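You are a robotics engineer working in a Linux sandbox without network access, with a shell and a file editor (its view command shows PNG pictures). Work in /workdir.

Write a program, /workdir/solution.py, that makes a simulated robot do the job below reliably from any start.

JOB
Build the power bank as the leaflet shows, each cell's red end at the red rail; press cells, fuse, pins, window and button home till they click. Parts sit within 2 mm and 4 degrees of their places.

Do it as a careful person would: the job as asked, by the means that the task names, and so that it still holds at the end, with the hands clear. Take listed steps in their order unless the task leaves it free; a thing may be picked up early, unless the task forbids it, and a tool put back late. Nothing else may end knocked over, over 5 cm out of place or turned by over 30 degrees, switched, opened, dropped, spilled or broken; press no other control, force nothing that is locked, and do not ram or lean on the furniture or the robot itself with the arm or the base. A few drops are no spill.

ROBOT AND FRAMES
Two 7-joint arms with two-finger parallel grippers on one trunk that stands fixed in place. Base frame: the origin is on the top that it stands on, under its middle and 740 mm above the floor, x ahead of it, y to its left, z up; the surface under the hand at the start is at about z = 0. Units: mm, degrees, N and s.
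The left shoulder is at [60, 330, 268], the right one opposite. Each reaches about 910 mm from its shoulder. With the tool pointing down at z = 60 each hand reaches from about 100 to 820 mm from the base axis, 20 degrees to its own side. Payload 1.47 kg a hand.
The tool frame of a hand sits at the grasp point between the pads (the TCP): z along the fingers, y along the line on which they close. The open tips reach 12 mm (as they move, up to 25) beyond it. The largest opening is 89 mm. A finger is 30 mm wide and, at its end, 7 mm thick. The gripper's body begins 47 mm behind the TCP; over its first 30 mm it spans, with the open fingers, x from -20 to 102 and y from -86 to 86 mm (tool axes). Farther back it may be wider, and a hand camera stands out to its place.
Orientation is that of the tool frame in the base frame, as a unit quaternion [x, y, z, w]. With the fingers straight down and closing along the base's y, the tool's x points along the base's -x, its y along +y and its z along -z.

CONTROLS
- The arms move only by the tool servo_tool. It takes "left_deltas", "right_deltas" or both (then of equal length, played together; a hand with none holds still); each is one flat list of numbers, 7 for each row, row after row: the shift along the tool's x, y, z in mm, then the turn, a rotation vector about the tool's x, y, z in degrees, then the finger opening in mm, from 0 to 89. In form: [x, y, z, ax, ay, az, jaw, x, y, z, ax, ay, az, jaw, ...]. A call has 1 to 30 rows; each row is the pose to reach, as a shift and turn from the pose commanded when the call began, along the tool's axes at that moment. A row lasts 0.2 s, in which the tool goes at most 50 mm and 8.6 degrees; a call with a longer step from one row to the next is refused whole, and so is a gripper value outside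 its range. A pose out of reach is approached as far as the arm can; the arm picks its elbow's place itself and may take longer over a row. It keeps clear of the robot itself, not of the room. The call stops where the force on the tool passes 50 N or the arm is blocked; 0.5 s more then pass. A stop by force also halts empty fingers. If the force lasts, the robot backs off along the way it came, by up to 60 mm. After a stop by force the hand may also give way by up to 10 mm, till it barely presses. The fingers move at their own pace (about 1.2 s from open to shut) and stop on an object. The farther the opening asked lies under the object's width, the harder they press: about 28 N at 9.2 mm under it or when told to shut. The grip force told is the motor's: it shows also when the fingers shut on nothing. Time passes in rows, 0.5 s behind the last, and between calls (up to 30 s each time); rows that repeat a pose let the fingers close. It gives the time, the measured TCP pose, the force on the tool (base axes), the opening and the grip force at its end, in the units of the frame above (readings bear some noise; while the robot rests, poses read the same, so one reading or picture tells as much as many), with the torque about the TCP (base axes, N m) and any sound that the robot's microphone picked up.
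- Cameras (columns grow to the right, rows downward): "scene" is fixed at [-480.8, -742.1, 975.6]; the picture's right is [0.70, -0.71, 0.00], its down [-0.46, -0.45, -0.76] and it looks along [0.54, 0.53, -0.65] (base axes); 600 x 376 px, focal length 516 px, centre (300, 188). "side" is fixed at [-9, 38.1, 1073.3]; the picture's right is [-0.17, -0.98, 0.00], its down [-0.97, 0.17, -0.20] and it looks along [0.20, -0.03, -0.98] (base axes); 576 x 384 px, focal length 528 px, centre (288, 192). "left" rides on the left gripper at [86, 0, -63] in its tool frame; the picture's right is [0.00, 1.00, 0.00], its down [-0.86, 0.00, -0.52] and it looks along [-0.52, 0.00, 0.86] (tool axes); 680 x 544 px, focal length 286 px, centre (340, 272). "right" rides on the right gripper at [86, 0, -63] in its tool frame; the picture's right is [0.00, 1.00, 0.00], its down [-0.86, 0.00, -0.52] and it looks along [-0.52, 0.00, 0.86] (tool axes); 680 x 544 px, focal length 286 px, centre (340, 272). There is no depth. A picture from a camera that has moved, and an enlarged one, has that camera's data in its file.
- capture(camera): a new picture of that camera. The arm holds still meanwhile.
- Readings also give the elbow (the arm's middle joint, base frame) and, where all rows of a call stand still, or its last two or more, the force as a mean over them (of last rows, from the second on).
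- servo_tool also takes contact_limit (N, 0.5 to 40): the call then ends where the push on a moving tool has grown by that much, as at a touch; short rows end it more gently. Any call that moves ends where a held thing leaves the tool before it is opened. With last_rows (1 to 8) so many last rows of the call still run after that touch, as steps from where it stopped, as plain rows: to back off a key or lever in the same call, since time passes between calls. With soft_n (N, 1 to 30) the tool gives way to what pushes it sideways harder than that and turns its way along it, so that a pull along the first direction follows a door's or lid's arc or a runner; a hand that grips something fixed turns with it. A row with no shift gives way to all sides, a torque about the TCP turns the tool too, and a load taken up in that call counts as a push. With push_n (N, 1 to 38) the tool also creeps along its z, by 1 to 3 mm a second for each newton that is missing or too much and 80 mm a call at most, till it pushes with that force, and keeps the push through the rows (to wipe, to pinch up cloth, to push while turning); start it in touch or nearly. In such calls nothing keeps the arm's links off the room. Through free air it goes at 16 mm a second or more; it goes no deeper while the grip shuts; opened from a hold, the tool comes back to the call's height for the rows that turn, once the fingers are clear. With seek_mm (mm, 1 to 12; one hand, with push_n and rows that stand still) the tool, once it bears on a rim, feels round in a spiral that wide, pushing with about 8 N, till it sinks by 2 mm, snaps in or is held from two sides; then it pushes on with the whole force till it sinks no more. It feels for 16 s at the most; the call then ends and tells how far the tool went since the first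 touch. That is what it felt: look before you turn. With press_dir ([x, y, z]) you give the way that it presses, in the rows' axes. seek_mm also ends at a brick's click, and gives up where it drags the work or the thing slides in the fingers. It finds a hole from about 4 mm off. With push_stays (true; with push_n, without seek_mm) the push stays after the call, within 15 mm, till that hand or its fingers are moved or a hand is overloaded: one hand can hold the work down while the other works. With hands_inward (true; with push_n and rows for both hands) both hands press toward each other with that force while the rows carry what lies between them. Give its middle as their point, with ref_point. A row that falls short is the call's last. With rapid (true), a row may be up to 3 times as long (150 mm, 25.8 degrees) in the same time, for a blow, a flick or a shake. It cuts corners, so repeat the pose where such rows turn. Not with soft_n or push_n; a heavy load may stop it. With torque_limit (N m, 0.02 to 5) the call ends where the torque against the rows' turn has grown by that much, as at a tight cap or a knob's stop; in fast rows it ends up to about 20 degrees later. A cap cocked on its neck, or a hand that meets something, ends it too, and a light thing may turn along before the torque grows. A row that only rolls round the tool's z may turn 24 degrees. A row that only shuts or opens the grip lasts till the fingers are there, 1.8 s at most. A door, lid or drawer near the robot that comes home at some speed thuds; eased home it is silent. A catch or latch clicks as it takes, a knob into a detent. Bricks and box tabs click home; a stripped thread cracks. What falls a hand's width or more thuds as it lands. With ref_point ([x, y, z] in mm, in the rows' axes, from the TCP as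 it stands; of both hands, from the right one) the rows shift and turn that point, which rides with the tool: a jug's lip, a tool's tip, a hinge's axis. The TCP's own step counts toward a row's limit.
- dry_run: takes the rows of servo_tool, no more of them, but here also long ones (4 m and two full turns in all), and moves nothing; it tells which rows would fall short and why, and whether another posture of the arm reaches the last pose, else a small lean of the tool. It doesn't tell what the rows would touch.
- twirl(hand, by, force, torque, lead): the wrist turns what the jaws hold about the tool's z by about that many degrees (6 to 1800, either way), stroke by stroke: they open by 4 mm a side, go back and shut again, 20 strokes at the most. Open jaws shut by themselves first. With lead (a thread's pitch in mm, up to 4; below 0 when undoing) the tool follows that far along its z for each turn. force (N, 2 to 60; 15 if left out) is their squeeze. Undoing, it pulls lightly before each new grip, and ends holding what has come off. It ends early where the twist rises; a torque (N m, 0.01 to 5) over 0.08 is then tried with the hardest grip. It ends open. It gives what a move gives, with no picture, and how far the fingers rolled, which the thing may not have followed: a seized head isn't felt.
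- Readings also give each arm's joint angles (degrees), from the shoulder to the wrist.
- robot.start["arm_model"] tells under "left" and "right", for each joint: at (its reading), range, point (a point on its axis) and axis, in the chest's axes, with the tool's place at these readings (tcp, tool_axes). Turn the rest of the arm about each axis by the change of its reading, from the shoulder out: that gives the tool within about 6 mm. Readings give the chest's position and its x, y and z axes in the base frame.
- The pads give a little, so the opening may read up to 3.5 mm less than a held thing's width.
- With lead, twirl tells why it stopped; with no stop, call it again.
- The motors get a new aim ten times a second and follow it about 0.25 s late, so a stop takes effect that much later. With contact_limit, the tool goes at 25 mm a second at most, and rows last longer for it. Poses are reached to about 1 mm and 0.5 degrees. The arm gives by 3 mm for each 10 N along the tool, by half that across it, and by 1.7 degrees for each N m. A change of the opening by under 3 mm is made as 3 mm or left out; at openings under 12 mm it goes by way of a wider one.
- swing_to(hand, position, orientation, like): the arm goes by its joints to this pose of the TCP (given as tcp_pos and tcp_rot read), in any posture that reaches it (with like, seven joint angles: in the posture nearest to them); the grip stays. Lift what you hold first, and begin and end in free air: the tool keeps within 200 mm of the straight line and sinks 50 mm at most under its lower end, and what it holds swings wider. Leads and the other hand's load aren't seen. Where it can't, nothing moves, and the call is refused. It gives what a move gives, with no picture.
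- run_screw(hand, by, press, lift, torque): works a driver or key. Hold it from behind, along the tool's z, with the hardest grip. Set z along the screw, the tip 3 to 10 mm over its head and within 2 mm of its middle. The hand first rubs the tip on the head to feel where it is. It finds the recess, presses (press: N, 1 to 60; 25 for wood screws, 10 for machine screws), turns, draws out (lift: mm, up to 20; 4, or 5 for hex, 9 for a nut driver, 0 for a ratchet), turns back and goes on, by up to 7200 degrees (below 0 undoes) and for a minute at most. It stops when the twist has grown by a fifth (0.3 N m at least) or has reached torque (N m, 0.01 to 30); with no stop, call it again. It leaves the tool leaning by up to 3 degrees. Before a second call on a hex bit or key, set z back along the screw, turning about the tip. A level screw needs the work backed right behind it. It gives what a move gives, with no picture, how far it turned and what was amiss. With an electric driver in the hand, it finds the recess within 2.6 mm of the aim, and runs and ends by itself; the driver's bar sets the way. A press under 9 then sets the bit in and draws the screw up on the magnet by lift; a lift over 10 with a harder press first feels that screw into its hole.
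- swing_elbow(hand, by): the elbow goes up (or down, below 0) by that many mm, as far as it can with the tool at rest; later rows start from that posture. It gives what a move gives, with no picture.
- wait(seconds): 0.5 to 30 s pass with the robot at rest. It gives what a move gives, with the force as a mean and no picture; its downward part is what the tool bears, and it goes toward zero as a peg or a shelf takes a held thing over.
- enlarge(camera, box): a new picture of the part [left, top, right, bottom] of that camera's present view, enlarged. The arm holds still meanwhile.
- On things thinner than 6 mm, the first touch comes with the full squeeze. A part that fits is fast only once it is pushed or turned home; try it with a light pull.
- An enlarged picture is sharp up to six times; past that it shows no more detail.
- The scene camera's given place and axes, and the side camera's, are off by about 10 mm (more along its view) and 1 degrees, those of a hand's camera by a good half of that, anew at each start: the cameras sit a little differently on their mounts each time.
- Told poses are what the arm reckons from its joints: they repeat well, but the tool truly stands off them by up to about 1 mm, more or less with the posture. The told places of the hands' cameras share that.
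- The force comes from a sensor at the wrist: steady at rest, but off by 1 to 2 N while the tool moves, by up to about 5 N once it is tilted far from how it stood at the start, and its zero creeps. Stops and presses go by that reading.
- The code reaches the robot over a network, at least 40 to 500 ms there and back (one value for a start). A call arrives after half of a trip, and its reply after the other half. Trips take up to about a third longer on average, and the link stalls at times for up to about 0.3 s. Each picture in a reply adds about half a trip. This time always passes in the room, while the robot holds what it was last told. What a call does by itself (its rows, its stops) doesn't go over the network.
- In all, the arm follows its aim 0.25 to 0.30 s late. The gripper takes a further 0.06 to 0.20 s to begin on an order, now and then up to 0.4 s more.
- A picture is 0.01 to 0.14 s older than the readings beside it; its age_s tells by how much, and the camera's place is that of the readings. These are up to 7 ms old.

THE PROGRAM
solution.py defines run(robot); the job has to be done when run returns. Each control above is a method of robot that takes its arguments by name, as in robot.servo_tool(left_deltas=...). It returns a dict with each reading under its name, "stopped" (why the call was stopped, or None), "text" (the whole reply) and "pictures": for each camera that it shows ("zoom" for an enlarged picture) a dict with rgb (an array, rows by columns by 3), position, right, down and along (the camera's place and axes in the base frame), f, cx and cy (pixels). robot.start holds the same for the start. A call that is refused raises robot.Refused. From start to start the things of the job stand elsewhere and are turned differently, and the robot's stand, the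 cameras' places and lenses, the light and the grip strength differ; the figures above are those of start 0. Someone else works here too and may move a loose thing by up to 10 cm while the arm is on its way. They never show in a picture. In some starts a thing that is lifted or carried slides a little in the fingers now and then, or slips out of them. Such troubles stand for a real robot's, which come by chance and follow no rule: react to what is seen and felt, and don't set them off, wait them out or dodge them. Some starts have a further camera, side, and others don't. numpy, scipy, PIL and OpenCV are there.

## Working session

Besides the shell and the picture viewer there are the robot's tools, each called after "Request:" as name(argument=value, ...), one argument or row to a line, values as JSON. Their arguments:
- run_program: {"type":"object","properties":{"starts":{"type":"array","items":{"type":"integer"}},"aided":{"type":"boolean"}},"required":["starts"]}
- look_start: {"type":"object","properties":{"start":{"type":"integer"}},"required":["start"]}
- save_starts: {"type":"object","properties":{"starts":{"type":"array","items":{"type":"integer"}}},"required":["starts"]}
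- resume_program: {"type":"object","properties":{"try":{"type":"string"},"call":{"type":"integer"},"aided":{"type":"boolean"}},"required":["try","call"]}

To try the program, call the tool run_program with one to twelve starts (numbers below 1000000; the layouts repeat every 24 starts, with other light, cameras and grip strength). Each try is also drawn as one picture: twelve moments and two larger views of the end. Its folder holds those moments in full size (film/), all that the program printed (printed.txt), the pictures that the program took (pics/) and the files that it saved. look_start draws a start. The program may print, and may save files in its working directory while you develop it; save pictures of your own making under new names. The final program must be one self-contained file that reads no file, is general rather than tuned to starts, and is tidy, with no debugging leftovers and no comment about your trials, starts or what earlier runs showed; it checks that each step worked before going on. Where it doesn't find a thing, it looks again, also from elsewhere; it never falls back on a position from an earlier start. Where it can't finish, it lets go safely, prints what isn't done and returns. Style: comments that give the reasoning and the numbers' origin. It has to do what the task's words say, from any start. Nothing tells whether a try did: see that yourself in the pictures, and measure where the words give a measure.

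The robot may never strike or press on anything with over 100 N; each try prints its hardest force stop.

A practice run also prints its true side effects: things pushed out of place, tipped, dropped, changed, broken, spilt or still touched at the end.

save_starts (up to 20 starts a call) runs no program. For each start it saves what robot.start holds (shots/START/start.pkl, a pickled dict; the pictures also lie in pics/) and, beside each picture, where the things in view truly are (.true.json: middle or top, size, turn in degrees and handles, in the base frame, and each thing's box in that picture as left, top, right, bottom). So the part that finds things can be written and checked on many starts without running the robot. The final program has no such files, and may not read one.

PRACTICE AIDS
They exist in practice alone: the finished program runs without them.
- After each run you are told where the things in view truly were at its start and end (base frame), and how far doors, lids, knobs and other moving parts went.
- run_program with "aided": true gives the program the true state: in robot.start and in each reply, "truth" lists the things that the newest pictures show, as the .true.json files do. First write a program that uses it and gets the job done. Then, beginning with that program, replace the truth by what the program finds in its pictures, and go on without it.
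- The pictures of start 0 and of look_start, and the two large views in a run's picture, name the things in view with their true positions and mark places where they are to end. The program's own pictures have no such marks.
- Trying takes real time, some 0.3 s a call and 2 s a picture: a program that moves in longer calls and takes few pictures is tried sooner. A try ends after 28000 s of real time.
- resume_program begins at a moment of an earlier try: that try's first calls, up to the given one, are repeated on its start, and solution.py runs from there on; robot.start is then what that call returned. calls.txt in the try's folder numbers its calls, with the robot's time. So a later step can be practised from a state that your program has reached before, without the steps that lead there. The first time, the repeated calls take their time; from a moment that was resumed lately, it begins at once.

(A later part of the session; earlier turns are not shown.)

```bash
cd /workdir/dev; sed -n 246,460p job.py
```

```text
                     for stroke in self.strokes(part, rests, *starts, steps)]
            for k in {stroke[1] for stroke in found}:
                T = shift(*steps[k]) @ part.T
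                after = self.outlook(part, T, PUT_DOWN) + 25 - room[:, k].min() + 2 * max(125 - np.linalg.norm(foot - T[:3, 3]), 0)
                after += 0.1 * k - 0.3 * steps[k] @ unit((300, 100, 0) - part.place) + self.random.uniform(0, 5 * part.misses)
                options += [(cost + after, hand, rests, run) for rests, end, cost, hand, run in found if end == k]
        return sorted(options, key=lambda option: option[0])

    def drag(self, part, options):
        """Move a part that no grasp gets at into the open."""
        TAG[0] = 'drag_' + part.name  #DEV
        for _, hand, rests, run in options[:8]:
            with contextlib.suppress(NoWay):
                hand.other.park()
                hand.rise()
                hand.set_jaw(0)
                hand.travel(run)
                break
        else:
            raise NoWay(f'no hand can get at the {part.name}')
        (_, tool, end), before = run, part.place
        print('drag', part.name, hand.name, 'top' if rests else 'push', round(options[0][0]), before, (end - tool)[:3, 3], tool[:3, 2], tool[:3, 0], 'foot', foot_room(np.array([tool, end]), 0))  #DEV
        hand.open_wide([35, 20])
        self.hover(part, hand)
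        hand.set_jaw(0)
        tool, move = shift(*part.place - before) @ tool, (end - tool)[:3, 3]
        hand.line(run_to(tool)[0] @ shift(z=3))
        if rests:
            self.approach(hand, shift(z=4) @ tool)
            reached = self.bear_down(hand, shift(z=-3) @ tool, 0)[2, 3] < tool[2, 3] + 3
        else:
            reached = self.approach(hand, tool @ shift(z=-9)) and self.approach(hand, tool, 6, step=3)
        if not reached:
            raise Failed(f'the fingers met something at the {part.name}')
        hand.line(shift(*move - 1.2 * rests * EZ) @ hand.aim, step=2, contact_limit=7)       # 1.2 mm of give press with 4 N
        self.note('dragged', hand)  #DEV
        part.put(shift(*(hand.T - tool)[:2, 3]) @ part.T)
        if not rests:
            hand.line(shift(*-4 * unit(move)) @ hand.aim)
        hand.lift(10, step=5)

    def check_hold(self, part, pic):
        """Set right where the part is in the fingers. It may have slid along the pads or turned between them."""
        hand, tool = part.hand, part.hand.T
        if not holds(hand, self.width):
            raise Slipped(f'the {part.name} has turned in the fingers')

        def judged(T, mm, degrees):
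            return part.judge(T, [pic], stiffness((mm, 0.1, mm), (0.4, degrees, 0.4), tool), (), (1.5, 1, 0.6, 0.5))

        told_truth(self, part, TAG[0])  #DEV
        merit, T = judged(part.T, 1.5 if part.name in ('pin', 'button') else 0.4, 1)       # a round head tells its distance well
        pivot = tool @ shift(z=tip_reach(self.width) - 5)
        poses = [pivot @ spin(EY, a) @ inv(pivot) @ part.T for a in np.linspace(-1, 1, 13) * min(30, 900 / part.radius)]
        slides = lattice(10, 1) @ tool[:3, [0, 2, 1]].T
        other, slid = max((judged(T, 1.5, 4) for _, T in match(part.solids, poses, [pic], slides, 0.8)[:4]), key=lambda f: f[0])
        print('hold', part.name, round(merit, 2), (offset_of(inv(tool) @ T, part.local) * (1, 1, 1, 57, 57, 57))[::2 if 0 else 1][[0, 2, 4]], 'or', round(other, 2), (offset_of(inv(tool) @ slid, part.local) * (1, 1, 1, 57, 57, 57))[[0, 2, 4]], 'gap', hand.gap, pic.name[:4])  #DEV
        if other > merit + 0.3:
            part.put(slid, hand)
            hand.load = spheres_round(part)
            raise Slipped(f'the {part.name} has slid in the fingers')
        if part.stains(T, [pic], ()) > 0.25:
            raise Failed(f'the {part.name} is held the wrong way round')
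        part.put(T, hand)

    # ---- from hand to hand

    def meetings(self, part, taker):
        """Poses of the part in the air at which its holder and the other hand could both have it."""
        side, ahead = part.hand.chain.side, part.local[2, :3]                              # ahead: the giver's z on the part
        half = np.degrees(np.arccos(np.clip(-ahead[2], -1, 1))) / 2
        across, middle = unit(ahead + EZ), unit(ahead - EZ) if half < 80 else EX
        pair = np.column_stack([np.cross(across, middle), across, middle])
        pitches = (0, -20, 20) if half < 80 else range(0, 360, 45)
        return [pose(turn(EZ, yaw) @ turn(EY, pitch) @ np.diag([side, -side, -1]) @ pair.T, (x, y, z))
                for x, y, z in ((300, 0, 110), (330, 0, 190)) for yaw in (0, -25, 25) for pitch in pitches]

    def hand_over(self, part, width, local):
        giver, taker = part.hand, part.hand.other
        TAG[0] = 'give_' + part.name  #DEV
        taker.park()
        taker.set_jaw(opening(width) + PEEK)
        poses = self.meetings(part, taker)
        efforts = self.efforts(giver, [[T @ inv(part.local)] for T in poses], floor=CLUTTER_TOP)
        efforts += self.efforts(taker, [[T @ inv(local) @ shift(z=-back) for back in (60, 0)] for T in poses], floor=CLUTTER_TOP, other=False)
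        if np.isinf(efforts.min()):
            raise NoWay('the hands cannot meet')
        giver.travel([poses[efforts.argmin()] @ inv(part.local)])
        self.check_hold(part, giver.picture(around(apply(part.T, part.points), 12)))
        taker.travel([part.T @ inv(local) @ shift(z=-back) for back in (60, 25, 0)], near=True)
        # The giver's fingers are large and well known: they show the taker's camera how the two arms' reckonings differ.
        # That holds across its view; along it, their size in the picture tells less than the arms do.
        tips = [s.placed(inv(part.local)) for s in fingers(round(giver.gap, 1))]
        T, pics = part.T, []
        for back in (60, 22):
            taker.line(T @ inv(local) @ shift(z=-back))
            pics.append(taker.picture(around(apply(T, part.points), 22)))
            pics[-1].screens.pop()
            if len(pics) == 1:
                T = match(part.solids + tips, [T], pics, lattice(8, 1.6) @ pics[0].T[:3, :3].T, 1.5)[0][1]
            view = frame(pics[-1].T[:3, 0], part.place - pics[-1].eye)
            T, share = fit(part.solids + tips, T, pics, stiffness((1.5, 1.5, 0.03), 0.5, view), middle=part.T)
            print('meet', round(share, 2), offset_of(T, part.T) * (1, 1, 1, 57, 57, 57))  #DEV
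        seen, share = fit(part.solids, T, pics, stiffness((0.5, 0.5, 0.8), 1, view), (1.2, 0.8, 0.5), [(tips, T)])
        print('meet part', round(share, 2), offset_of(seen, T) * (1, 1, 1, 57, 57, 57))  #DEV
        if share < 0.25:
            taker.line(taker.aim @ shift(z=-50))
            raise Failed(f'the {part.name} is not seen in the other hand')
        taker.set_jaw(opening(width))
        before = part.local, self.width
        try:
            if not self.approach(taker, seen @ inv(local), 2, step=5):
                raise Failed('the hands met too early')
            part.put(seen)
            self.close_on(part, taker, width, local)
        except Failed:
            part.hand, (part.local, self.width) = giver, before
            taker.line(taker.aim @ shift(z=-60))
            raise
        giver.load = []
        giver.set_jaw(before[1] + 16)
        giver.line(giver.aim @ shift(z=-70))
        self.note('given', taker)  #DEV

    def clearings(self, part):
        """The three spots, on the table or in a tray, that have the most room round them and are handy for both arms."""
        spots = lattice(400, 10) + (290, 0, 0)
        spots = spots[np.abs(spots[:, 0] - 290) < 95]
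        spots[:, 2] = [self.level_at(spot) for spot in spots]
        merit = gaps(spots[:, None] + EZ, self.walls(part), part.radius + 35).min(axis=0) - 0.06 * np.linalg.norm(spots - (300, 0, 0), axis=1)
        found = []
        for _ in range(3):
            found.append(spots[merit.argmax()])
            merit[np.linalg.norm(spots - found[-1], axis=1) < 70] = -np.inf
        return found

    def put_down(self, part):
        """Lay a held part down so that it can be taken anew by a better grasp."""
        hand, things, walls = part.hand, self.obstacles(part), self.walls(part)
        TAG[0] = 'put_' + part.name  #DEV
        held, ways = Grasps(self.width, part.local[None], np.zeros(1)), []
        spots, ups = self.clearings(part), RESTS.get(part.name, [UP] if self.lay[2] > -0.5 else FLANKS)
        for spot in spots:
            for up, yaw in [(up, yaw) for up in (*ups, self.lay) for yaw in range(0, 360, 30)]:
                T = pose(turn(EZ, yaw) @ resting(up)) @ shift(*-part.middle)
                T = shift(*spot - EZ * apply(T, part.points)[:, 2].min()) @ T
                room = gaps(apply(T, part.skin)[None] + EZ, walls, 10).min()
                if room > 2 and (found := settings(held, np.eye(4), T, 12, things, 55)):
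                    ways.append(found._replace(costs=found.costs + 10 - room + (angle_between(T, part.levelled(T, 0)) + capsized(part, up)) / 3))
        options = []
        for found in sorted(self.in_reach(hand, ways), key=lambda w: w.costs[0] + self.random.uniform(0, 6))[:30]:
            if len(options) < 8 or min(options)[0] > found.costs[0] + PUT_DOWN:
                rest = part.levelled(found.home, apply(found.home, part.points)[:, 2].min())
                options.append((found.costs[0] + self.outlook(part, rest), len(options), shift(z=found.drops[0] - 0.5) @ found.tools[0]))
        tools = [tool for *_, tool in sorted(options)[:4]]
        print('put down', part.name, len(ways), [(round(float(c)), t[:3, 3].round().tolist()) for c, _, t in sorted(options)[:3]])  #DEV
        plumb = [pose(down(yaw)) for yaw in range(0, 360, 90)]      # failing those, it falls the last few mm as it is held
        tools += [shift(*spot + EZ * (2 - hand.lowest(T))) @ T for spot in spots[:2] for T in plumb]
        hand.other.park()
        tool = tools[hand.travel_any([[self.above(hand, tool), tool] for tool in tools])]
        self.approach(hand, tool)
        self.put_downs += 1
        self.let_go(part)

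    # ---- into the case

    def above(self, hand, tool):
        """The pose straight over this one in which the hand and its load clear everything on the table."""
        return shift(z=CLUTTER_TOP + 12 - hand.lowest(tool)) @ tool

    def move_case(self):
        """Slide the case the least way to where a hand can come straight down on all its homes."""
        case, things = self.case, self.obstacles(self.case)
        self.inspect(case)
        rim = np.vstack([np.linspace(*ends, 50) for ends in box((-104, 104), (-41, 41), (3, 9)).ends])
        goals = [shift(*step) @ case.T @ spin(EZ, angle) for step in lattice(100, 10) for angle in (0, -12, 12, -24, 24)]
        costs = [max(cramped(T) + 20, 0) + 0.1 * distance(T, case.T) + 0.3 * angle_between(T, case.T) for T in goals]
        options = []
        for k in np.argsort(costs)[:250]:
            room = gaps(np.array([apply(between(case.T, goals[k], share), rim) for share in np.linspace(0, 1, 7)]), things, 20).min(axis=0)
            if room.min() > min(room[0], 2) - 0.5 and cramped(goals[k]) < cramped(case.T) - 5:
                options.append((costs[k] + 20 - room[-1], k))
        picks = pickings(case, all_grasps(case), things)
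        for _, k in sorted(options)[:6]:
            plans = []
            for hand in self.rig.arms:
                for pick in self.in_reach(hand, picks):
                    ends = goals[k] @ np.linalg.inv(pick.grasps.local)
                    sums = pick.costs + crowding(ends, pick.grasps.width, things)
                    i = sums.argmin()
                    cost = sums[i] + self.efforts(hand, [[pick.tools[i], ends[i]]], jaw=89)[0]
                    plans += [Plan(cost, hand, pick.grasps.width, pick.grasps.local[i], pick.tools[i], ends[i])] * bool(np.isfinite(cost))
            if plans:
                print('move case', round(cramped(case.T)), round(cramped(goals[k])), (goals[k] - case.T)[:3, 3], round(angle_between(goals[k], case.T)))  #DEV
                self.take(case, sorted(plans, key=lambda plan: plan.cost))
                hand, end = case.hand, goals[k] @ inv(case.local)
                try:
                    hand.servo([shift(z=1.5) @ T for T in hand.steps(hand.aim, end, 5)], contact_limit=15)
                    self.approach(hand, shift(z=-1.5) @ hand.aim)
                finally:
                    self.let_go(case)
                return self.inspect(case)

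    def sight_case(self, pic, near=False):
        """Set the case's pose right by this picture. It is light, and every push shifts it by some mm. A near picture
        shows too little of it to tell more than a fine shift."""
        case, known = self.case, self.known(self.case)
        if near:
            merit, T = case.judge(case.T, [pic], stiffness((0.6, 0.6, 0.3), 0.05), known)
        else:
            poses = [case.T @ spin(EZ, a) for a in (0, -2, 2)]
            starts = case.T, match(case.solids, poses, [pic], lattice(9, 1.5), 1.5, known)[0][1]
            merit, T = max((case.judge(T, [pic], stiffness((3, 3, 0.8), (0.15, 0.15, 2)), known) for T in starts), key=lambda f: f[0])
        print('case', 'near' * near, round(merit, 2), (offset_of(T, case.T) * (1, 1, 1, 57, 57, 57))[[0, 1, 2, 5]], pic.name[:4])  #DEV
        if merit < (0.3 if near else SURE):
```

```bash
cd /workdir/dev; cat shapes.py grip.py
```

```text
#IMPORTS
from arm import *
#END

# The things' shapes in mm, measured in close pictures. Each frame is the case's once the part is at its place: x towards
# the fuse holder, y towards the red rail, z up.
SIDES = (-1, 1)
BAYS = -72.05 + 22.2 * np.arange(6)
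CORNERS = [(96.5 * a, 28.0 * b) for a in SIDES for b in SIDES]


def mark(x, y, z, colour, weight=1.0):
    """A patch or an opening in a level face."""
    return box(x, y, (z, z + 0.04), colour, weight=weight)


def hole(radius, at, z, colour='edge', weight=1.0):
    return rod(radius, (z, z + 0.04), colour, at=at, weight=weight)


CASE = ([box((-86, 86), (-41, 41), (0, 3)), box((-84.6, 51.5), (33.2, 37.6), (3, 18), 'red', bevel=0.5),
         box((-84.6, 51.5), (-37.6, -33.2), (3, 18), bevel=0.5), box((81.4, 84.6), (-36, 36), (3, 14), bevel=0.5),
         box((52, 54.2), (-35.5, 35.8), (3, 9)), box((55, 81), (2.7, 13.3), (3, 10.9)),
         box((55, 81), (2.7, 13.3), (10.9, 11), 'white', corner=1), mark((60.5, 75.5), (7.07, 8.93), 11, 'edge')]
        + [box((54.2, 81.4), y, (3, 9)) for y in ((-35.5, -33.5), (-0.2, 1.8), (13.9, 15.9), (33.8, 35.8))]
        + [box((86 * a, 104 * a), (-41, 41), (0, 12), 'grey', bevel=0.3, corner=3) for a in SIDES]
        + [box((-86, 86), (38 * a, 41 * a), (0, 12), 'grey', bevel=0.3, weight=0.3) for a in SIDES]
        + [hole(2.87, at, 12, 'black') for at in CORNERS]
        + [box((x - 1.5, x + 1.5), (-33.2, 33.2), (3, 12), bevel=0.4) for x in np.r_[BAYS - 11.1, BAYS[-1] + 11.1]]
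        + [box((x - 1.4, x + 1.4), (y - 1.4, y + 1.4), (12, 25)) for x in (-83.15, 50.05) for y in (-27.9, -12.1, 12.1, 27.9)]
        + [mark((x - a, x + a), (y - b, y + b), 3, 'white') for x in BAYS
           for y, a, b in ((21.85, 5.93, 1.33), (21.85, 1.33, 5.93), (-18.5, 3.28, 1.55))])
LID = ([box((-87.9, 87.9), (-41, 41), (0, 18), 'grey', bevel=0.5, corner=3),
        box((-47.6, 7.6), (-6.5, 6.5), (17, 27.3), 'edge', bevel=0.8, corner=1.5),
        mark((60, 75.9), (-25.75, -9.8), 18, 'edge', 2), hole(3.2, (67.9, 18.05), 18, weight=2)]
       + [box((84 * a, 104 * a), (-41, 41), (0, 3.5), 'grey', bevel=0.3, corner=3) for a in SIDES]
       + [hole(3.3, at, 3.5) for at in CORNERS])
BOARD = ([box((-13, 13), (-16, 16), (0, 8.9), 'pcb', bevel=0.3), box((-9, 9), (-8, 6), (8, 15), 'black', bevel=0.2),
          box((-12, -4), (8, 15.8), (8, 15.1), 'grey', bevel=0.7)]
         + [box((0.75 * a, 12.2 * a), (-15.9, -8.1), (8, 15), 'metal', bevel=0.15) for a in SIDES])
TORCH = [box((-12.85, 12.85), (-8, 7.1), (0, 15.1), 'edge', bevel=0.8), box((-9.4, 9.4), (3.5, 7.55), (3.35, 15.15), 'yellow', bevel=0.4, weight=2),
         Solid([(9 * a, y, z - d) for a in SIDES for y, z in ((3, 15.15), (6, 13)) for d in (0, 0.04)], 'yellow', 2)]      # the lens's inner rim
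FUSE = ([box((-9.4, 9.4), (-2.6, 2.6), (0, 12.15), 'yellow', bevel=0.55)]
        + [box((2.1 * a, 7.1 * a), (-0.3, 0.3), (-6.35, 0.5), 'edge', weight=1.5) for a in SIDES])
CELL = [rod(9, (-32.2, 22.2), 'green', (0.7, 0)), rod(9, (22.2, 32.2), 'red', (0, 0.7), weight=1.5)]
PAD = [box((-67, 67), (-6, 6), (0, 4.9)), box((-66.8, 66.8), (-5.8, 5.8), (4.9, 5), 'white', longest=30)]    # its flanks lie in the shade
PIN = [rod(6.8, (0, 13.05), 'orange', (0, 1.3)), rod(2.5, (-12, 1), 'orange', (1, 0), weight=1.5)]
WINDOW = [box((-11.9, 11.9), (-11.9, 11.9), (0, 6.3), 'metal', bevel=0.7), mark((-8.9, 8.9), (-8.9, 8.9), 6.5, 'glass', 2),
          box((-7.6, 7.6), (-7.6, 7.6), (-3, 0.5))]
BUTTON = [rod(7.4, (0, 7.9), 'red', (0, 1)), rod(2.95, (-5, 1), 'red', (1.1, 0), weight=1.5), hole(6.4, (0, 0), 7.9, weight=0.5)]


def tray(a, b):
    """A tray with these half sides: its floor is 4 mm high, its rim 9."""
    return ([box((-a, a), (-b, b), (0, 4), corner=6)]
            + [box((s * (a - 3), s * a), (5 - b, b - 5), (0, 9), 'edge', weight=0.3) for s in SIDES]
            + [box((5 - a, a - 5), (s * (b - 3), s * b), (0, 9), 'edge', weight=0.3) for s in SIDES])


def stand(x, y, a, b, top):
    """A white stand on a tray; only its top is bright enough to go by."""
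    return [box((x - a, x + a), (y - b, y + b), (4, top - 0.1)), box((x - a, x + a), (y - b, y + b), (top - 0.1, top), 'white', corner=min(a, b) / 4)]


PARTS_TRAY = tray(115, 125) + sum([stand(-71.5, -45 + 45 * k, 10, 10, 16) for k in range(4)]
                                  + [stand(-71.5, -90, 13, 13, 9), stand(-19.5, -90, 12, 12, 9), stand(-19.5, -35, 12, 12, 12)]
                                  + [stand(55.5 + 22 * a, -89 + 36 * k + 9 * b, 4, 1.5, 9) for k in range(6) for a in SIDES for b in SIDES], [])
LID_TRAY = tray(113, 112) + sum([stand(x, 40 * a, 12, 3, 11) for x in (-75, -30) for a in SIDES], [])
ARM_FEET = [([rod(66, (0, 14)), rod(52, (0, 90))], shift(*foot)) for foot in FEET] + [([rod(60, (0, 90))], np.eye(4))]    # and the mast's
WALL = [([box((0, 600), (SIDE_WALL_Y - 16, 600), (0, 600))], np.eye(4))]           # with the margin that the arms keep


def slope(z, front, depth, colour=None):
    """A piece of the leaflet, which is 420 mm wide and leans back from its foot at x = 0."""
    return Solid([(front + LEAFLET_LEAN * h + d, y, h) for h in z for d in (0, depth) for y in (-210, 210)], colour)


LEAFLET_FOOT = [slope((0, 60), 0, 1, 'white'), slope((50, 90), -2, 1)]           # the second hides the first one's upper edge
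LEAFLET = [slope((0, 160), -3, 30)]                                  # its place is known to about 3 mm


def tongue(half, y, z, corner):
    """A black plate whose two corners at the far end are rounded."""
    rim = [(half - corner + corner * np.cos(a), z[1] - corner + corner * np.sin(a)) for a in np.linspace(0, np.pi / 2, 4)]
    return Solid(np.array([(s * x, v, w) for x, w in [*rim, (half, z[0])] for s in SIDES for v in y]), 'black')


@functools.lru_cache(None)
def fingers(gap):
    """The fingers at this opening, in the tool frame: pad, plate, rib and the linkage behind them."""
    tip, half = tip_reach(gap), gap / 2 + 0.15
    return [solid for a in SIDES for solid in (
        tongue(14.7, (a * half, a * (half + 3)), (tip - 37.5, tip - 1.2), 2.9),
        tongue(16, (a * (half + 2), a * (half + 6.9)), (tip - 39.8, tip), 3.8),
        tongue(7.8, (a * (half + 6), a * (half + 13.9)), (tip - 45, tip - 7.9), 5.5),
        box((-17, 19), (a * (half + 2), a * (half + 24)), (tip - 75, tip - 37)))]
#IMPORTS
from find import *
#END

# A grip is the box between the two pads in the part's frame, the axis along which they close, and a cost.
Grip = namedtuple('Grip', 'x y z axis cost')
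# homes: where the part goes in the case. The heights count from there: at entry it first meets the case, under sunk it
# is surely on its way in, and from drop it may be let go. force: how hard it is pushed while it is held.
# top: the height of the face on which it is pressed till it clicks; None if it is only laid in.
Fitting = namedtuple('Fitting', 'grips homes entry sunk drop force top')
FITTINGS = {
    'case': Fitting([Grip((-20, 20), (-41, 41), (0, 12), 1, 0)], [], 0, 0, 0, 0, None),
    'board': Fitting([Grip((-12, 12), (-16, 16), (3, 14.5), 1, 0), Grip((-13, 13), (-15, 15), (0, 8.5), 0, 0)],
                     [shift(67.9, -16.85, 3)], 11, 5.2, 3.5, 3, None),
    'torch': Fitting([Grip((-9, 9), (-8, 7.6), (2, 14.5), 1, 0), Grip((-13, 13), (-7, 6), (0.5, 14.5), 0, 2)],
                     [shift(67.9, 24.9, 3)], 11, 5.2, 3.5, 3, None),
    'fuse': Fitting([Grip((-9, 9), (-2.6, 2.6), (0, 12.1), 1, 0), Grip((-9.4, 9.4), (-2.6, 2.6), (0, 12.1), 0, 0)],
                    [shift(68, 8, 11)], 6.5, 4.5, 3, 15, 12.15),
    'cell': Fitting([Grip((-8.5, 8.5), (-4, 4), (-32.5, 32.5), 2, 0), Grip((0, 0), (-9, 9), (-14, 14), 1, 0)],
                    [frame(EX, EY, (x, 0, 12)) for x in BAYS], 15, 11, 13, 0, 9),
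    'pad': Fitting([Grip((-14, 14), (-6, 6), (0, 5), 1, 0)], [shift(-16.55, 20 * a, 21) for a in SIDES], 4, 2.5, 1.5, 0, None),
    'lid': Fitting([Grip((-30, 7), (-6.5, 6.5), (18, 27), 1, 0)], [shift(0, 0, 12)], 13, 1.5, 0, 4, None),
    'pin': Fitting([Grip((0, 0), (-6.8, 6.8), (0, 12.5), 1, 0), Grip((0, 0), (-2.5, 2.5), (-11.5, 0), 1, 2),
                    Grip((-2, 2), (-1, 1), (-12, 13.05), 2, 8)], [shift(x, y, 15.5) for x, y in CORNERS], 12, 7, 4, 11, 13.05),
    'window': Fitting([Grip((-11, 11), (-11.9, 11.9), (0, 6), 1, 0), Grip((-11.9, 11.9), (-11, 11), (0, 6), 0, 0)],
                      [shift(68, -17.8, 30)], 3, 2, 0, 19, 6.3),
    'button': Fitting([Grip((0, 0), (-7.4, 7.4), (0, 7.5), 1, 0), Grip((0, 0), (-2.95, 2.95), (-5, 0), 1, 2),
                       Grip((-2, 2), (-1, 1), (-5, 7.9), 2, 8)], [shift(67.9, 18.05, 30)], 5, 3.3, 1, 11, 7.9)}
ASIDE = [0] + [a * x for x in (3, 6, 7.5, 9, 10.5, 12, 13.2, 14.3, 15.5, 17, 20) for a in SIDES]     # from the pads' middle

# Grasps that differ only by a shift of the part between the pads: its poses in the tool frame, and their costs.
# Rough ones don't meet its faces squarely, so that it may turn as the fingers close.
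Grasps = namedtuple('Grasps', 'width local costs rough', defaults=(False,))
# Those grasps with the part at one pose: the tool's poses, their costs, and for a home the heights of letting go.
Way = namedtuple('Way', 'grasps tools costs drops home', defaults=(None, None))


def opening(width):
    """How wide the fingers stand round a part: 3 mm clear on each side, and not under the 12 mm that they reach directly."""
    return max(width + 6.0, 12.5) if width else 0.0


@functools.lru_cache(None)
def hand_points(width):
    """Points on the outside of the room that the hand takes up as it closes on that width. They are 4 mm apart, so
    that nothing slips between them."""
    def rim(half, corner, end, back):
        points = [(half - corner + corner * np.cos(a), end - corner + corner * np.sin(a)) for a in (0, np.pi / 4, np.pi / 2)]
        points += [(half, z) for z in np.arange(end - corner - 4, end - back, -4)] + [(x, end) for x in np.arange(1.7, half - corner - 1, 3.5)]
        return [(a * x, z) for x, z in points for a in SIDES]

    tip, shut, wide = tip_reach(width), width / 2, opening(width) / 2
    layers = [(rim(14.7, 2.9, tip - 1.2, 12), [shut + 0.3]), (rim(16, 3.8, tip, 36), np.linspace(shut + 2, wide + 7, 3)),
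              (rim(7.8, 5.5, tip - 7.9, 24), [wide + 10.5, wide + 14]), (rim(19, 2, tip - 37, 4), [wide + 12, wide + 24]),
              ([(x, -47) for x in range(-20, 103, 15)], [0, 25]), ([(x, -47) for x in (-20, 0, 20)], [wide + 30, wide + 42]),
              ([(-42, -80), (-59, -100), (-45, -130), (110, -65)], [0, 15]), ([(-25, -280), (25, -280)], [25])]
    return np.array([(x, a * y, z) for outline, ys in layers for x, z in outline for y in ys for a in SIDES])


def tightness(gap):
    """The cost of passing something by this gap. Places are known to half a mm, so 3 mm are plenty."""
    return np.where(gap > 0.45, 2 * np.maximum(3 - gap, 0) ** 2, np.inf)


def crowding(tools, width, things):
    """What speaks against the hand closing at each of these poses, among these things on the table."""
    if len(tools) > 200:                                            # in portions, to spare memory
        return np.concatenate([crowding(some, width, things) for some in np.array_split(tools, 2)])
    points = hand_points(width) @ tools[:, :3, :3].transpose(0, 2, 1) + tools[:, None, :3, 3]
    feet = np.min([foot_room(tools @ shift(z=-back), opening(width)) for back in (0, 30, 60)], axis=0)     # on its way down too
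    cost = tightness(points[..., 2].min(axis=1)) + np.where(feet > 0.5, 0.3 * np.maximum(12 - feet, 0) ** 2, np.inf)
    ok = np.isfinite(cost)
    if ok.any():
        cost[ok] += tightness(gaps(points[ok], things, 3)).sum(axis=0)
    return cost


def on_pad(x, z, tip):
    """How far inside the pads' outline these points of the tool's middle plane lie."""
    return np.minimum.reduce([14.7 - np.abs(x), tip - 1.2 - z, (11.8 + tip - np.abs(x) - z) / np.sqrt(2)])


def shallowness(bite):
    """The cost of a grasp that reaches this far onto the part. One of 8 mm still holds after a slide of a few mm."""
    return np.where(bite > 1.6, 2 * np.maximum(5 - bite, 0) ** 2 + np.maximum(8 - bite, 0), np.inf)


def midway(grip):
    """Points all over the face that lies midway between the pads."""
    bounds = np.array(grip[:3], float)
    bounds[grip.axis] = bounds[grip.axis].mean()
    return np.unique(np.stack(np.meshgrid(*[np.linspace(a, b, 9) for a, b in bounds]), axis=-1).reshape(-1, 3), axis=0)


@functools.lru_cache(None)
def all_grasps(part):
    """The grasps that a part offers: for each grip the approaches all round, 15 degrees apart, the camera on either side."""
    found = []
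    for grip in FITTINGS[part.name].grips:
        face, across = midway(grip), np.eye(3)[grip.axis]
        width, middle = float(np.ptp(grip[grip.axis])), np.mean(grip[:3], axis=1)
        wider = [([s], np.eye(4)) for s in part.solids if np.abs((s.points - middle) @ across).max() > width / 2 + 1]
        tip = tip_reach(width)
        rolls = range(0, 360, 15) if part.period else [0] if grip.axis == 2 else range(0, 181, 15)
        for roll, side in [(roll, side) for roll in rolls for side in SIDES]:
            z = turn(across, roll) @ (EX if grip.axis == 2 else -EZ)
            R = np.array([np.cross(side * across, z), side * across, z]).round(6)
            first = ((face - middle) @ z).min()
            local = np.array([pose(R, (x, 0, tip - 1.2 - bite - first) - R @ middle)
                              for x in ASIDE for bite in (2.3, 3.1, 4, 5, 6.5, 8, 10, 12)])
            x, _, z = np.moveaxis(face @ R.T + local[:, None, :3, 3], 2, 0)
            inside = on_pad(x, z, tip)
            bite, covered = inside.max(axis=1), inside > 0
            centre = (x * covered).sum(axis=1) / np.maximum(covered.sum(axis=1), 1)
            lever = np.abs(centre - (R @ part.middle)[0] - local[:, 0, 3])
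            costs = grip.cost + shallowness(bite) + 0.15 * np.abs(centre) + 0.2 * lever + 4 * (1 - covered.mean(axis=1))
            costs += 0.3 * tightness(gaps((hand_points(width) - local[:, None, :3, 3]) @ R, wider, 3)).sum(axis=0)
            ok = np.isfinite(costs)
            if ok.any():
                found.append(Grasps(width, local[ok], costs[ok]))
    return found


def rough_grasps(part, random):
    """Grasps from any side on a part as it lies. The fingers straddle as much of it as is in their way."""
    grips, outside, found = FITTINGS[part.name].grips, part.skin[::len(part.skin) // 400 + 1], []
    axis = np.linspace(part.points[:, 2].min() + 0.5, part.points[:, 2].max() - 0.5, 25)[:, None] * EZ
    core = np.vstack([midway(grip) for grip in grips]) if part.period else axis
    widest = min(np.ptp(grip[grip.axis]) for grip in grips) + 15
    for yaw, tilt, roll in random.uniform((0, -50, -20), (360, 50, 20), (2000, 3)):
        R = (down(yaw, tilt) @ turn(EX, roll * random.random())).T @ part.T[:3, :3]
        (x, y, z), (u, _, w) = R @ outside.T, R @ core[np.linalg.norm(core - random.choice(core), axis=1) < 22].T
        spots = np.array([(a - u.mean(), -w.mean() - depth) for a in ASIDE for depth in (0, 1, 2, 3, 4.5)])       # from the tips' middle
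        bite = on_pad(u + spots[:, :1], w + spots[:, 1:], 1.2).max(axis=1)
        spots, bite = spots[bite > 1.6], bite[bite > 1.6]
        inside = on_pad(x + spots[:, :1], z + spots[:, 1:], 1.2)
        (low, high), (inner_low, inner_high) = ((np.where(inside > least, y, 99).min(axis=1), np.where(inside > least, y, -99).max(axis=1))
                                                for least in (-2.8, 1))
        widths = 2 * np.ceil((high - low) / 2) * (inner_low - low < 1.5) * (high - inner_high < 1.5)      # the pads' rims would squirt it out
        for width in set(widths[(widths > 0) & (widths <= widest)]):
            ok = widths == width
            places = np.column_stack([spots[ok, 0], -(low + high)[ok] / 2, spots[ok, 1] + tip_reach(width) - 1.2])
            found.append(Grasps(width, np.array([pose(R, p) for p in places]), 15 + shallowness(bite[ok]) + 0.3 * width, True))
    return found


def way(grasps, T, things, steepest=50):
    """The grasps on a part at pose T; None if the hand has no room or leans by more than steepest degrees."""
    R = T[:3, :3] @ grasps.local[0, :3, :3].T
    lean, roll = np.degrees(np.arccos(np.clip(-R[2, 2], -1, 1))), np.degrees(np.arcsin(min(abs(R[2, 1]), 1)))
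    if lean > steepest or roll > 35:
        return None
    tools = T @ np.linalg.inv(grasps.local)
    costs = grasps.costs + (lean / 15) ** 2 + (roll / 8) ** 2 + crowding(tools, grasps.width, things)
    return Way(grasps, tools, costs) if np.isfinite(costs).any() else None


def pickings(part, choice, things):
    """The ways to take up a part where it lies, by these grasps. A round part is the same at any turn about its axis."""
    poses = [part.T]
    if not part.period:
        level = frame(EZ if abs(part.T[2, 2]) < 0.95 else EX, part.T[:3, 2], part.T[:3, 3])
        poses = [level @ spin(EZ, a) for a in range(0, 360, 15)]
    return [w for grasps in choice for T in ([part.T] if grasps.rough else poses) if (w := way(grasps, T, things))]


def settings(grasps, base, seat, drop, things, steepest, per_mm=1.5):
    """The way to set a part down at base @ seat by these grasps, each let go as low as the fingers allow, or None."""
    drops, costs = np.linspace(drop, 0, int(np.ceil(drop / 2)) + 1), []
    for height in drops:
        found = way(grasps._replace(costs=0 * grasps.costs), base @ shift(z=height) @ seat, things, steepest)
        if found is None:
            break
        costs.append(found.costs + per_mm * height)
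    if costs:
        return Way(grasps, base @ seat @ np.linalg.inv(grasps.local), np.min(costs, axis=0), drops[np.argmin(costs, axis=0)], seat)
    return None


def placings(part, choice, case, homes, drop, things):
    """The ways to set a part into these homes of the case by these grasps. A cell rests 7 mm up till it is pressed, so
    that letting go higher costs it little."""
    return [w for grasps in choice for home in homes for angle in range(0, 360, part.period or 30)
            if (w := settings(grasps, case, home @ spin(EZ, angle), drop, things, 47, 0.5 if part.name == 'cell' else 1.5))]


def heights(grasps):
    """How low and how high the finger plates reach along the part's z axis, for each grasp."""
    tip = tip_reach(grasps.width)
    z = (np.array([(x, 0, h) for x in (-16, 16) for h in (tip, tip - 40)]) - grasps.local[:, None, :3, 3]) @ grasps.local[0, :3, 2]
    return z.min(axis=1), z.max(axis=1)


def upright(grasps):
    """Whether these grasps come straight down the part's z axis."""
    return grasps.local[0, 2, 2] < -0.999


def gives(part, grasps):
    """Whether a hand with these grasps leaves the top of a small part to the other: it comes from below, or from the
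    side with its camera below."""
    x, _, z = grasps.local[0, :3, 2]
    return part.radius < 25 and (x < -0.985 or z > 0.985)


def sharing(giving, taking):
    """What speaks against each pair of two hands' grasps on one part; the second hand takes it from above."""
    return tightness(heights(taking)[0] - heights(giving)[1][:, None] - 0.2)


def run_to(tool, height=CLUTTER_TOP + 12):
    """The tool's poses for coming down along its axis, from above everything on the table."""
    back = max((height + 8 - apply(tool, (0, 0, 25))[2]) / -tool[2, 2], 20)
    return [tool @ shift(z=-back), tool]


def touching(part, T, tools, direction):
    """How far short of each of these poses the shut hand, coming in along that direction, touches the part at T; inf if
    it passes by."""
    if len(tools) > 200:
        return np.concatenate([touching(part, T, some, direction) for some in np.array_split(tools, 2)])
    skin, tips, short = apply(T, part.skin[::len(part.skin) // 400 + 1]), hand_points(0), np.full(len(tools), 40.0)
    tips, going = tips[tips[:, 2] > tip_reach(0) - 30], np.ones(len(tools), bool)
    for _ in range(16):
        if going.any():
            R, p = tools[going, :3, :3], tools[going, None, :3, 3] - short[going, None, None] * direction
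            gap = np.minimum(gaps((skin - p) @ R, [(fingers(0.0), np.eye(4))], 15).min(axis=0),
                             gaps(tips @ R.transpose(0, 2, 1) + p, [(part.solids, T)], 15).min(axis=0))
            short[going] -= gap
            going[going] = gap > 0.15
    return np.where(going, np.inf, short)


def shifted(tools, steps):
    """Each of these poses shifted by its own step."""
    tools = np.array(tools)
    tools[:, :3, 3] += steps
    return tools


def leanings(random, count=3000):
    """Poses of the shut hand that have the lowest end of its tips at the origin. They lean to any side by up to 63
    degrees, beyond which the hand's body would be in the table."""
    yaw, lean, side = random.uniform(0, (360, 63, 360), (count, 3)).T
    R = Rotation.from_euler('ZXZ', np.column_stack([side, lean, yaw]), degrees=True).as_matrix() @ down()
    tips = np.vstack([s.points for s in fingers(0.0)]) @ R.transpose(0, 2, 1)
    lowest = tips[..., 2].min(axis=1)
    low = tips[..., 2:] < lowest[:, None, None] + 4
    ends = np.column_stack([(tips[..., :2] * low).sum(axis=1) / low.sum(axis=1), lowest])
    return np.array([pose(*both) for both in zip(R, -ends)])


def roomiest(tools, things, count):
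    """The numbers of so many of these poses in which the shut hand has most room."""
    costs = crowding(tools, 0, things)
    return np.argsort(costs, kind='stable')[:min(count, np.isfinite(costs).sum())]


def pressings(part, things, random):
    """Poses in which the shut finger tips rest on top of a part, and their costs. A round part may roll rather than come along."""
    spots = apply(part.T, part.solids[0].middle) + lattice(6, 3, [50])
    spots[:, 2] -= [depth_to([(part.solids, part.T)], spot, -EZ[None])[0] for spot in spots]
    top = spots[spots[:, 2] > spots[:, 2].max() - 1].mean(axis=0)
    plumb = [pose(R, -R @ (x, 0, tip_reach(0))) for R in map(down, range(0, 360, 30)) for x in (-11, 0, 11)]
    tools = shifted([*plumb, *leanings(random, 9000)], top)
    tools = tools[roomiest(tools, things, 200)]
    short = np.minimum(touching(part, part.T, tools, -EZ), 99)
    return shifted(tools, short[:, None] * EZ), 2 * np.abs(short) + (5 if part.period else 60)


def pushings(part, angle, things, random):
    """Poses in which the shut fingers stand 2.5 mm behind a part to push it in this direction, and their costs. It only
    follows if the push goes straight ahead through its middle and not down on it. How the place of the first touch
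    changes when the part is shifted or turned a little tells the push's direction and its lever."""
    (ahead, across, _), body = turn(EZ, angle).T, apply(part.T, part.solids[0].middle)
    tools, heights = leanings(random), apply(part.T, part.points)[:, 2]
    aside, z = random.uniform((-14, heights.min() + 1.2), (14, heights.max() - 3), (len(tools), 2)).T
    tools = shifted(tools, body * (1, 1, 0) + np.outer(aside, across) + np.outer(z, EZ))
    tools = tools[np.min([foot_room(tools @ shift(z=-back), 0) for back in (30, 60)], axis=0) > 0]
    short = touching(part, part.T, tools, ahead)
    tools = shifted(tools[short < 99], -short[short < 99, None] * ahead)
    tools = tools[roomiest(shifted(tools, -2.5 * ahead), [*things, (part.solids, shift(*2 * ahead) @ part.T)], 400)]
    changes = [shift(*1.5 * a * across) for a in SIDES] + [shift(z=-1.5)] + [shift(*body) @ spin(EZ, 12 * a) @ shift(*-body) for a in SIDES]
    left, right, lower, one, other = (np.clip(touching(part, change @ part.T, tools, ahead), -30, 30) for change in changes)
    sideways, downward, lever = np.maximum(np.abs(left), np.abs(right)) / 1.5, np.abs(lower) / 1.5, np.abs(one - other) / np.radians(24)
    return shifted(tools, -2.5 * ahead), (sideways / 0.15) ** 2 + (downward / 0.35) ** 2 + (lever / 1.5) ** 2


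def spheres_round(part):
    """Spheres that cover a held part, in the tool frame."""
    low, high = part.points.min(axis=0), part.points.max(axis=0)
    counts = np.ceil((high - low) / 42).astype(int)
    size = (high - low) / counts
    return [(apply(part.local, low + size * np.add(k, 0.5)), np.linalg.norm(size) / 2) for k in np.ndindex(*counts)]
```

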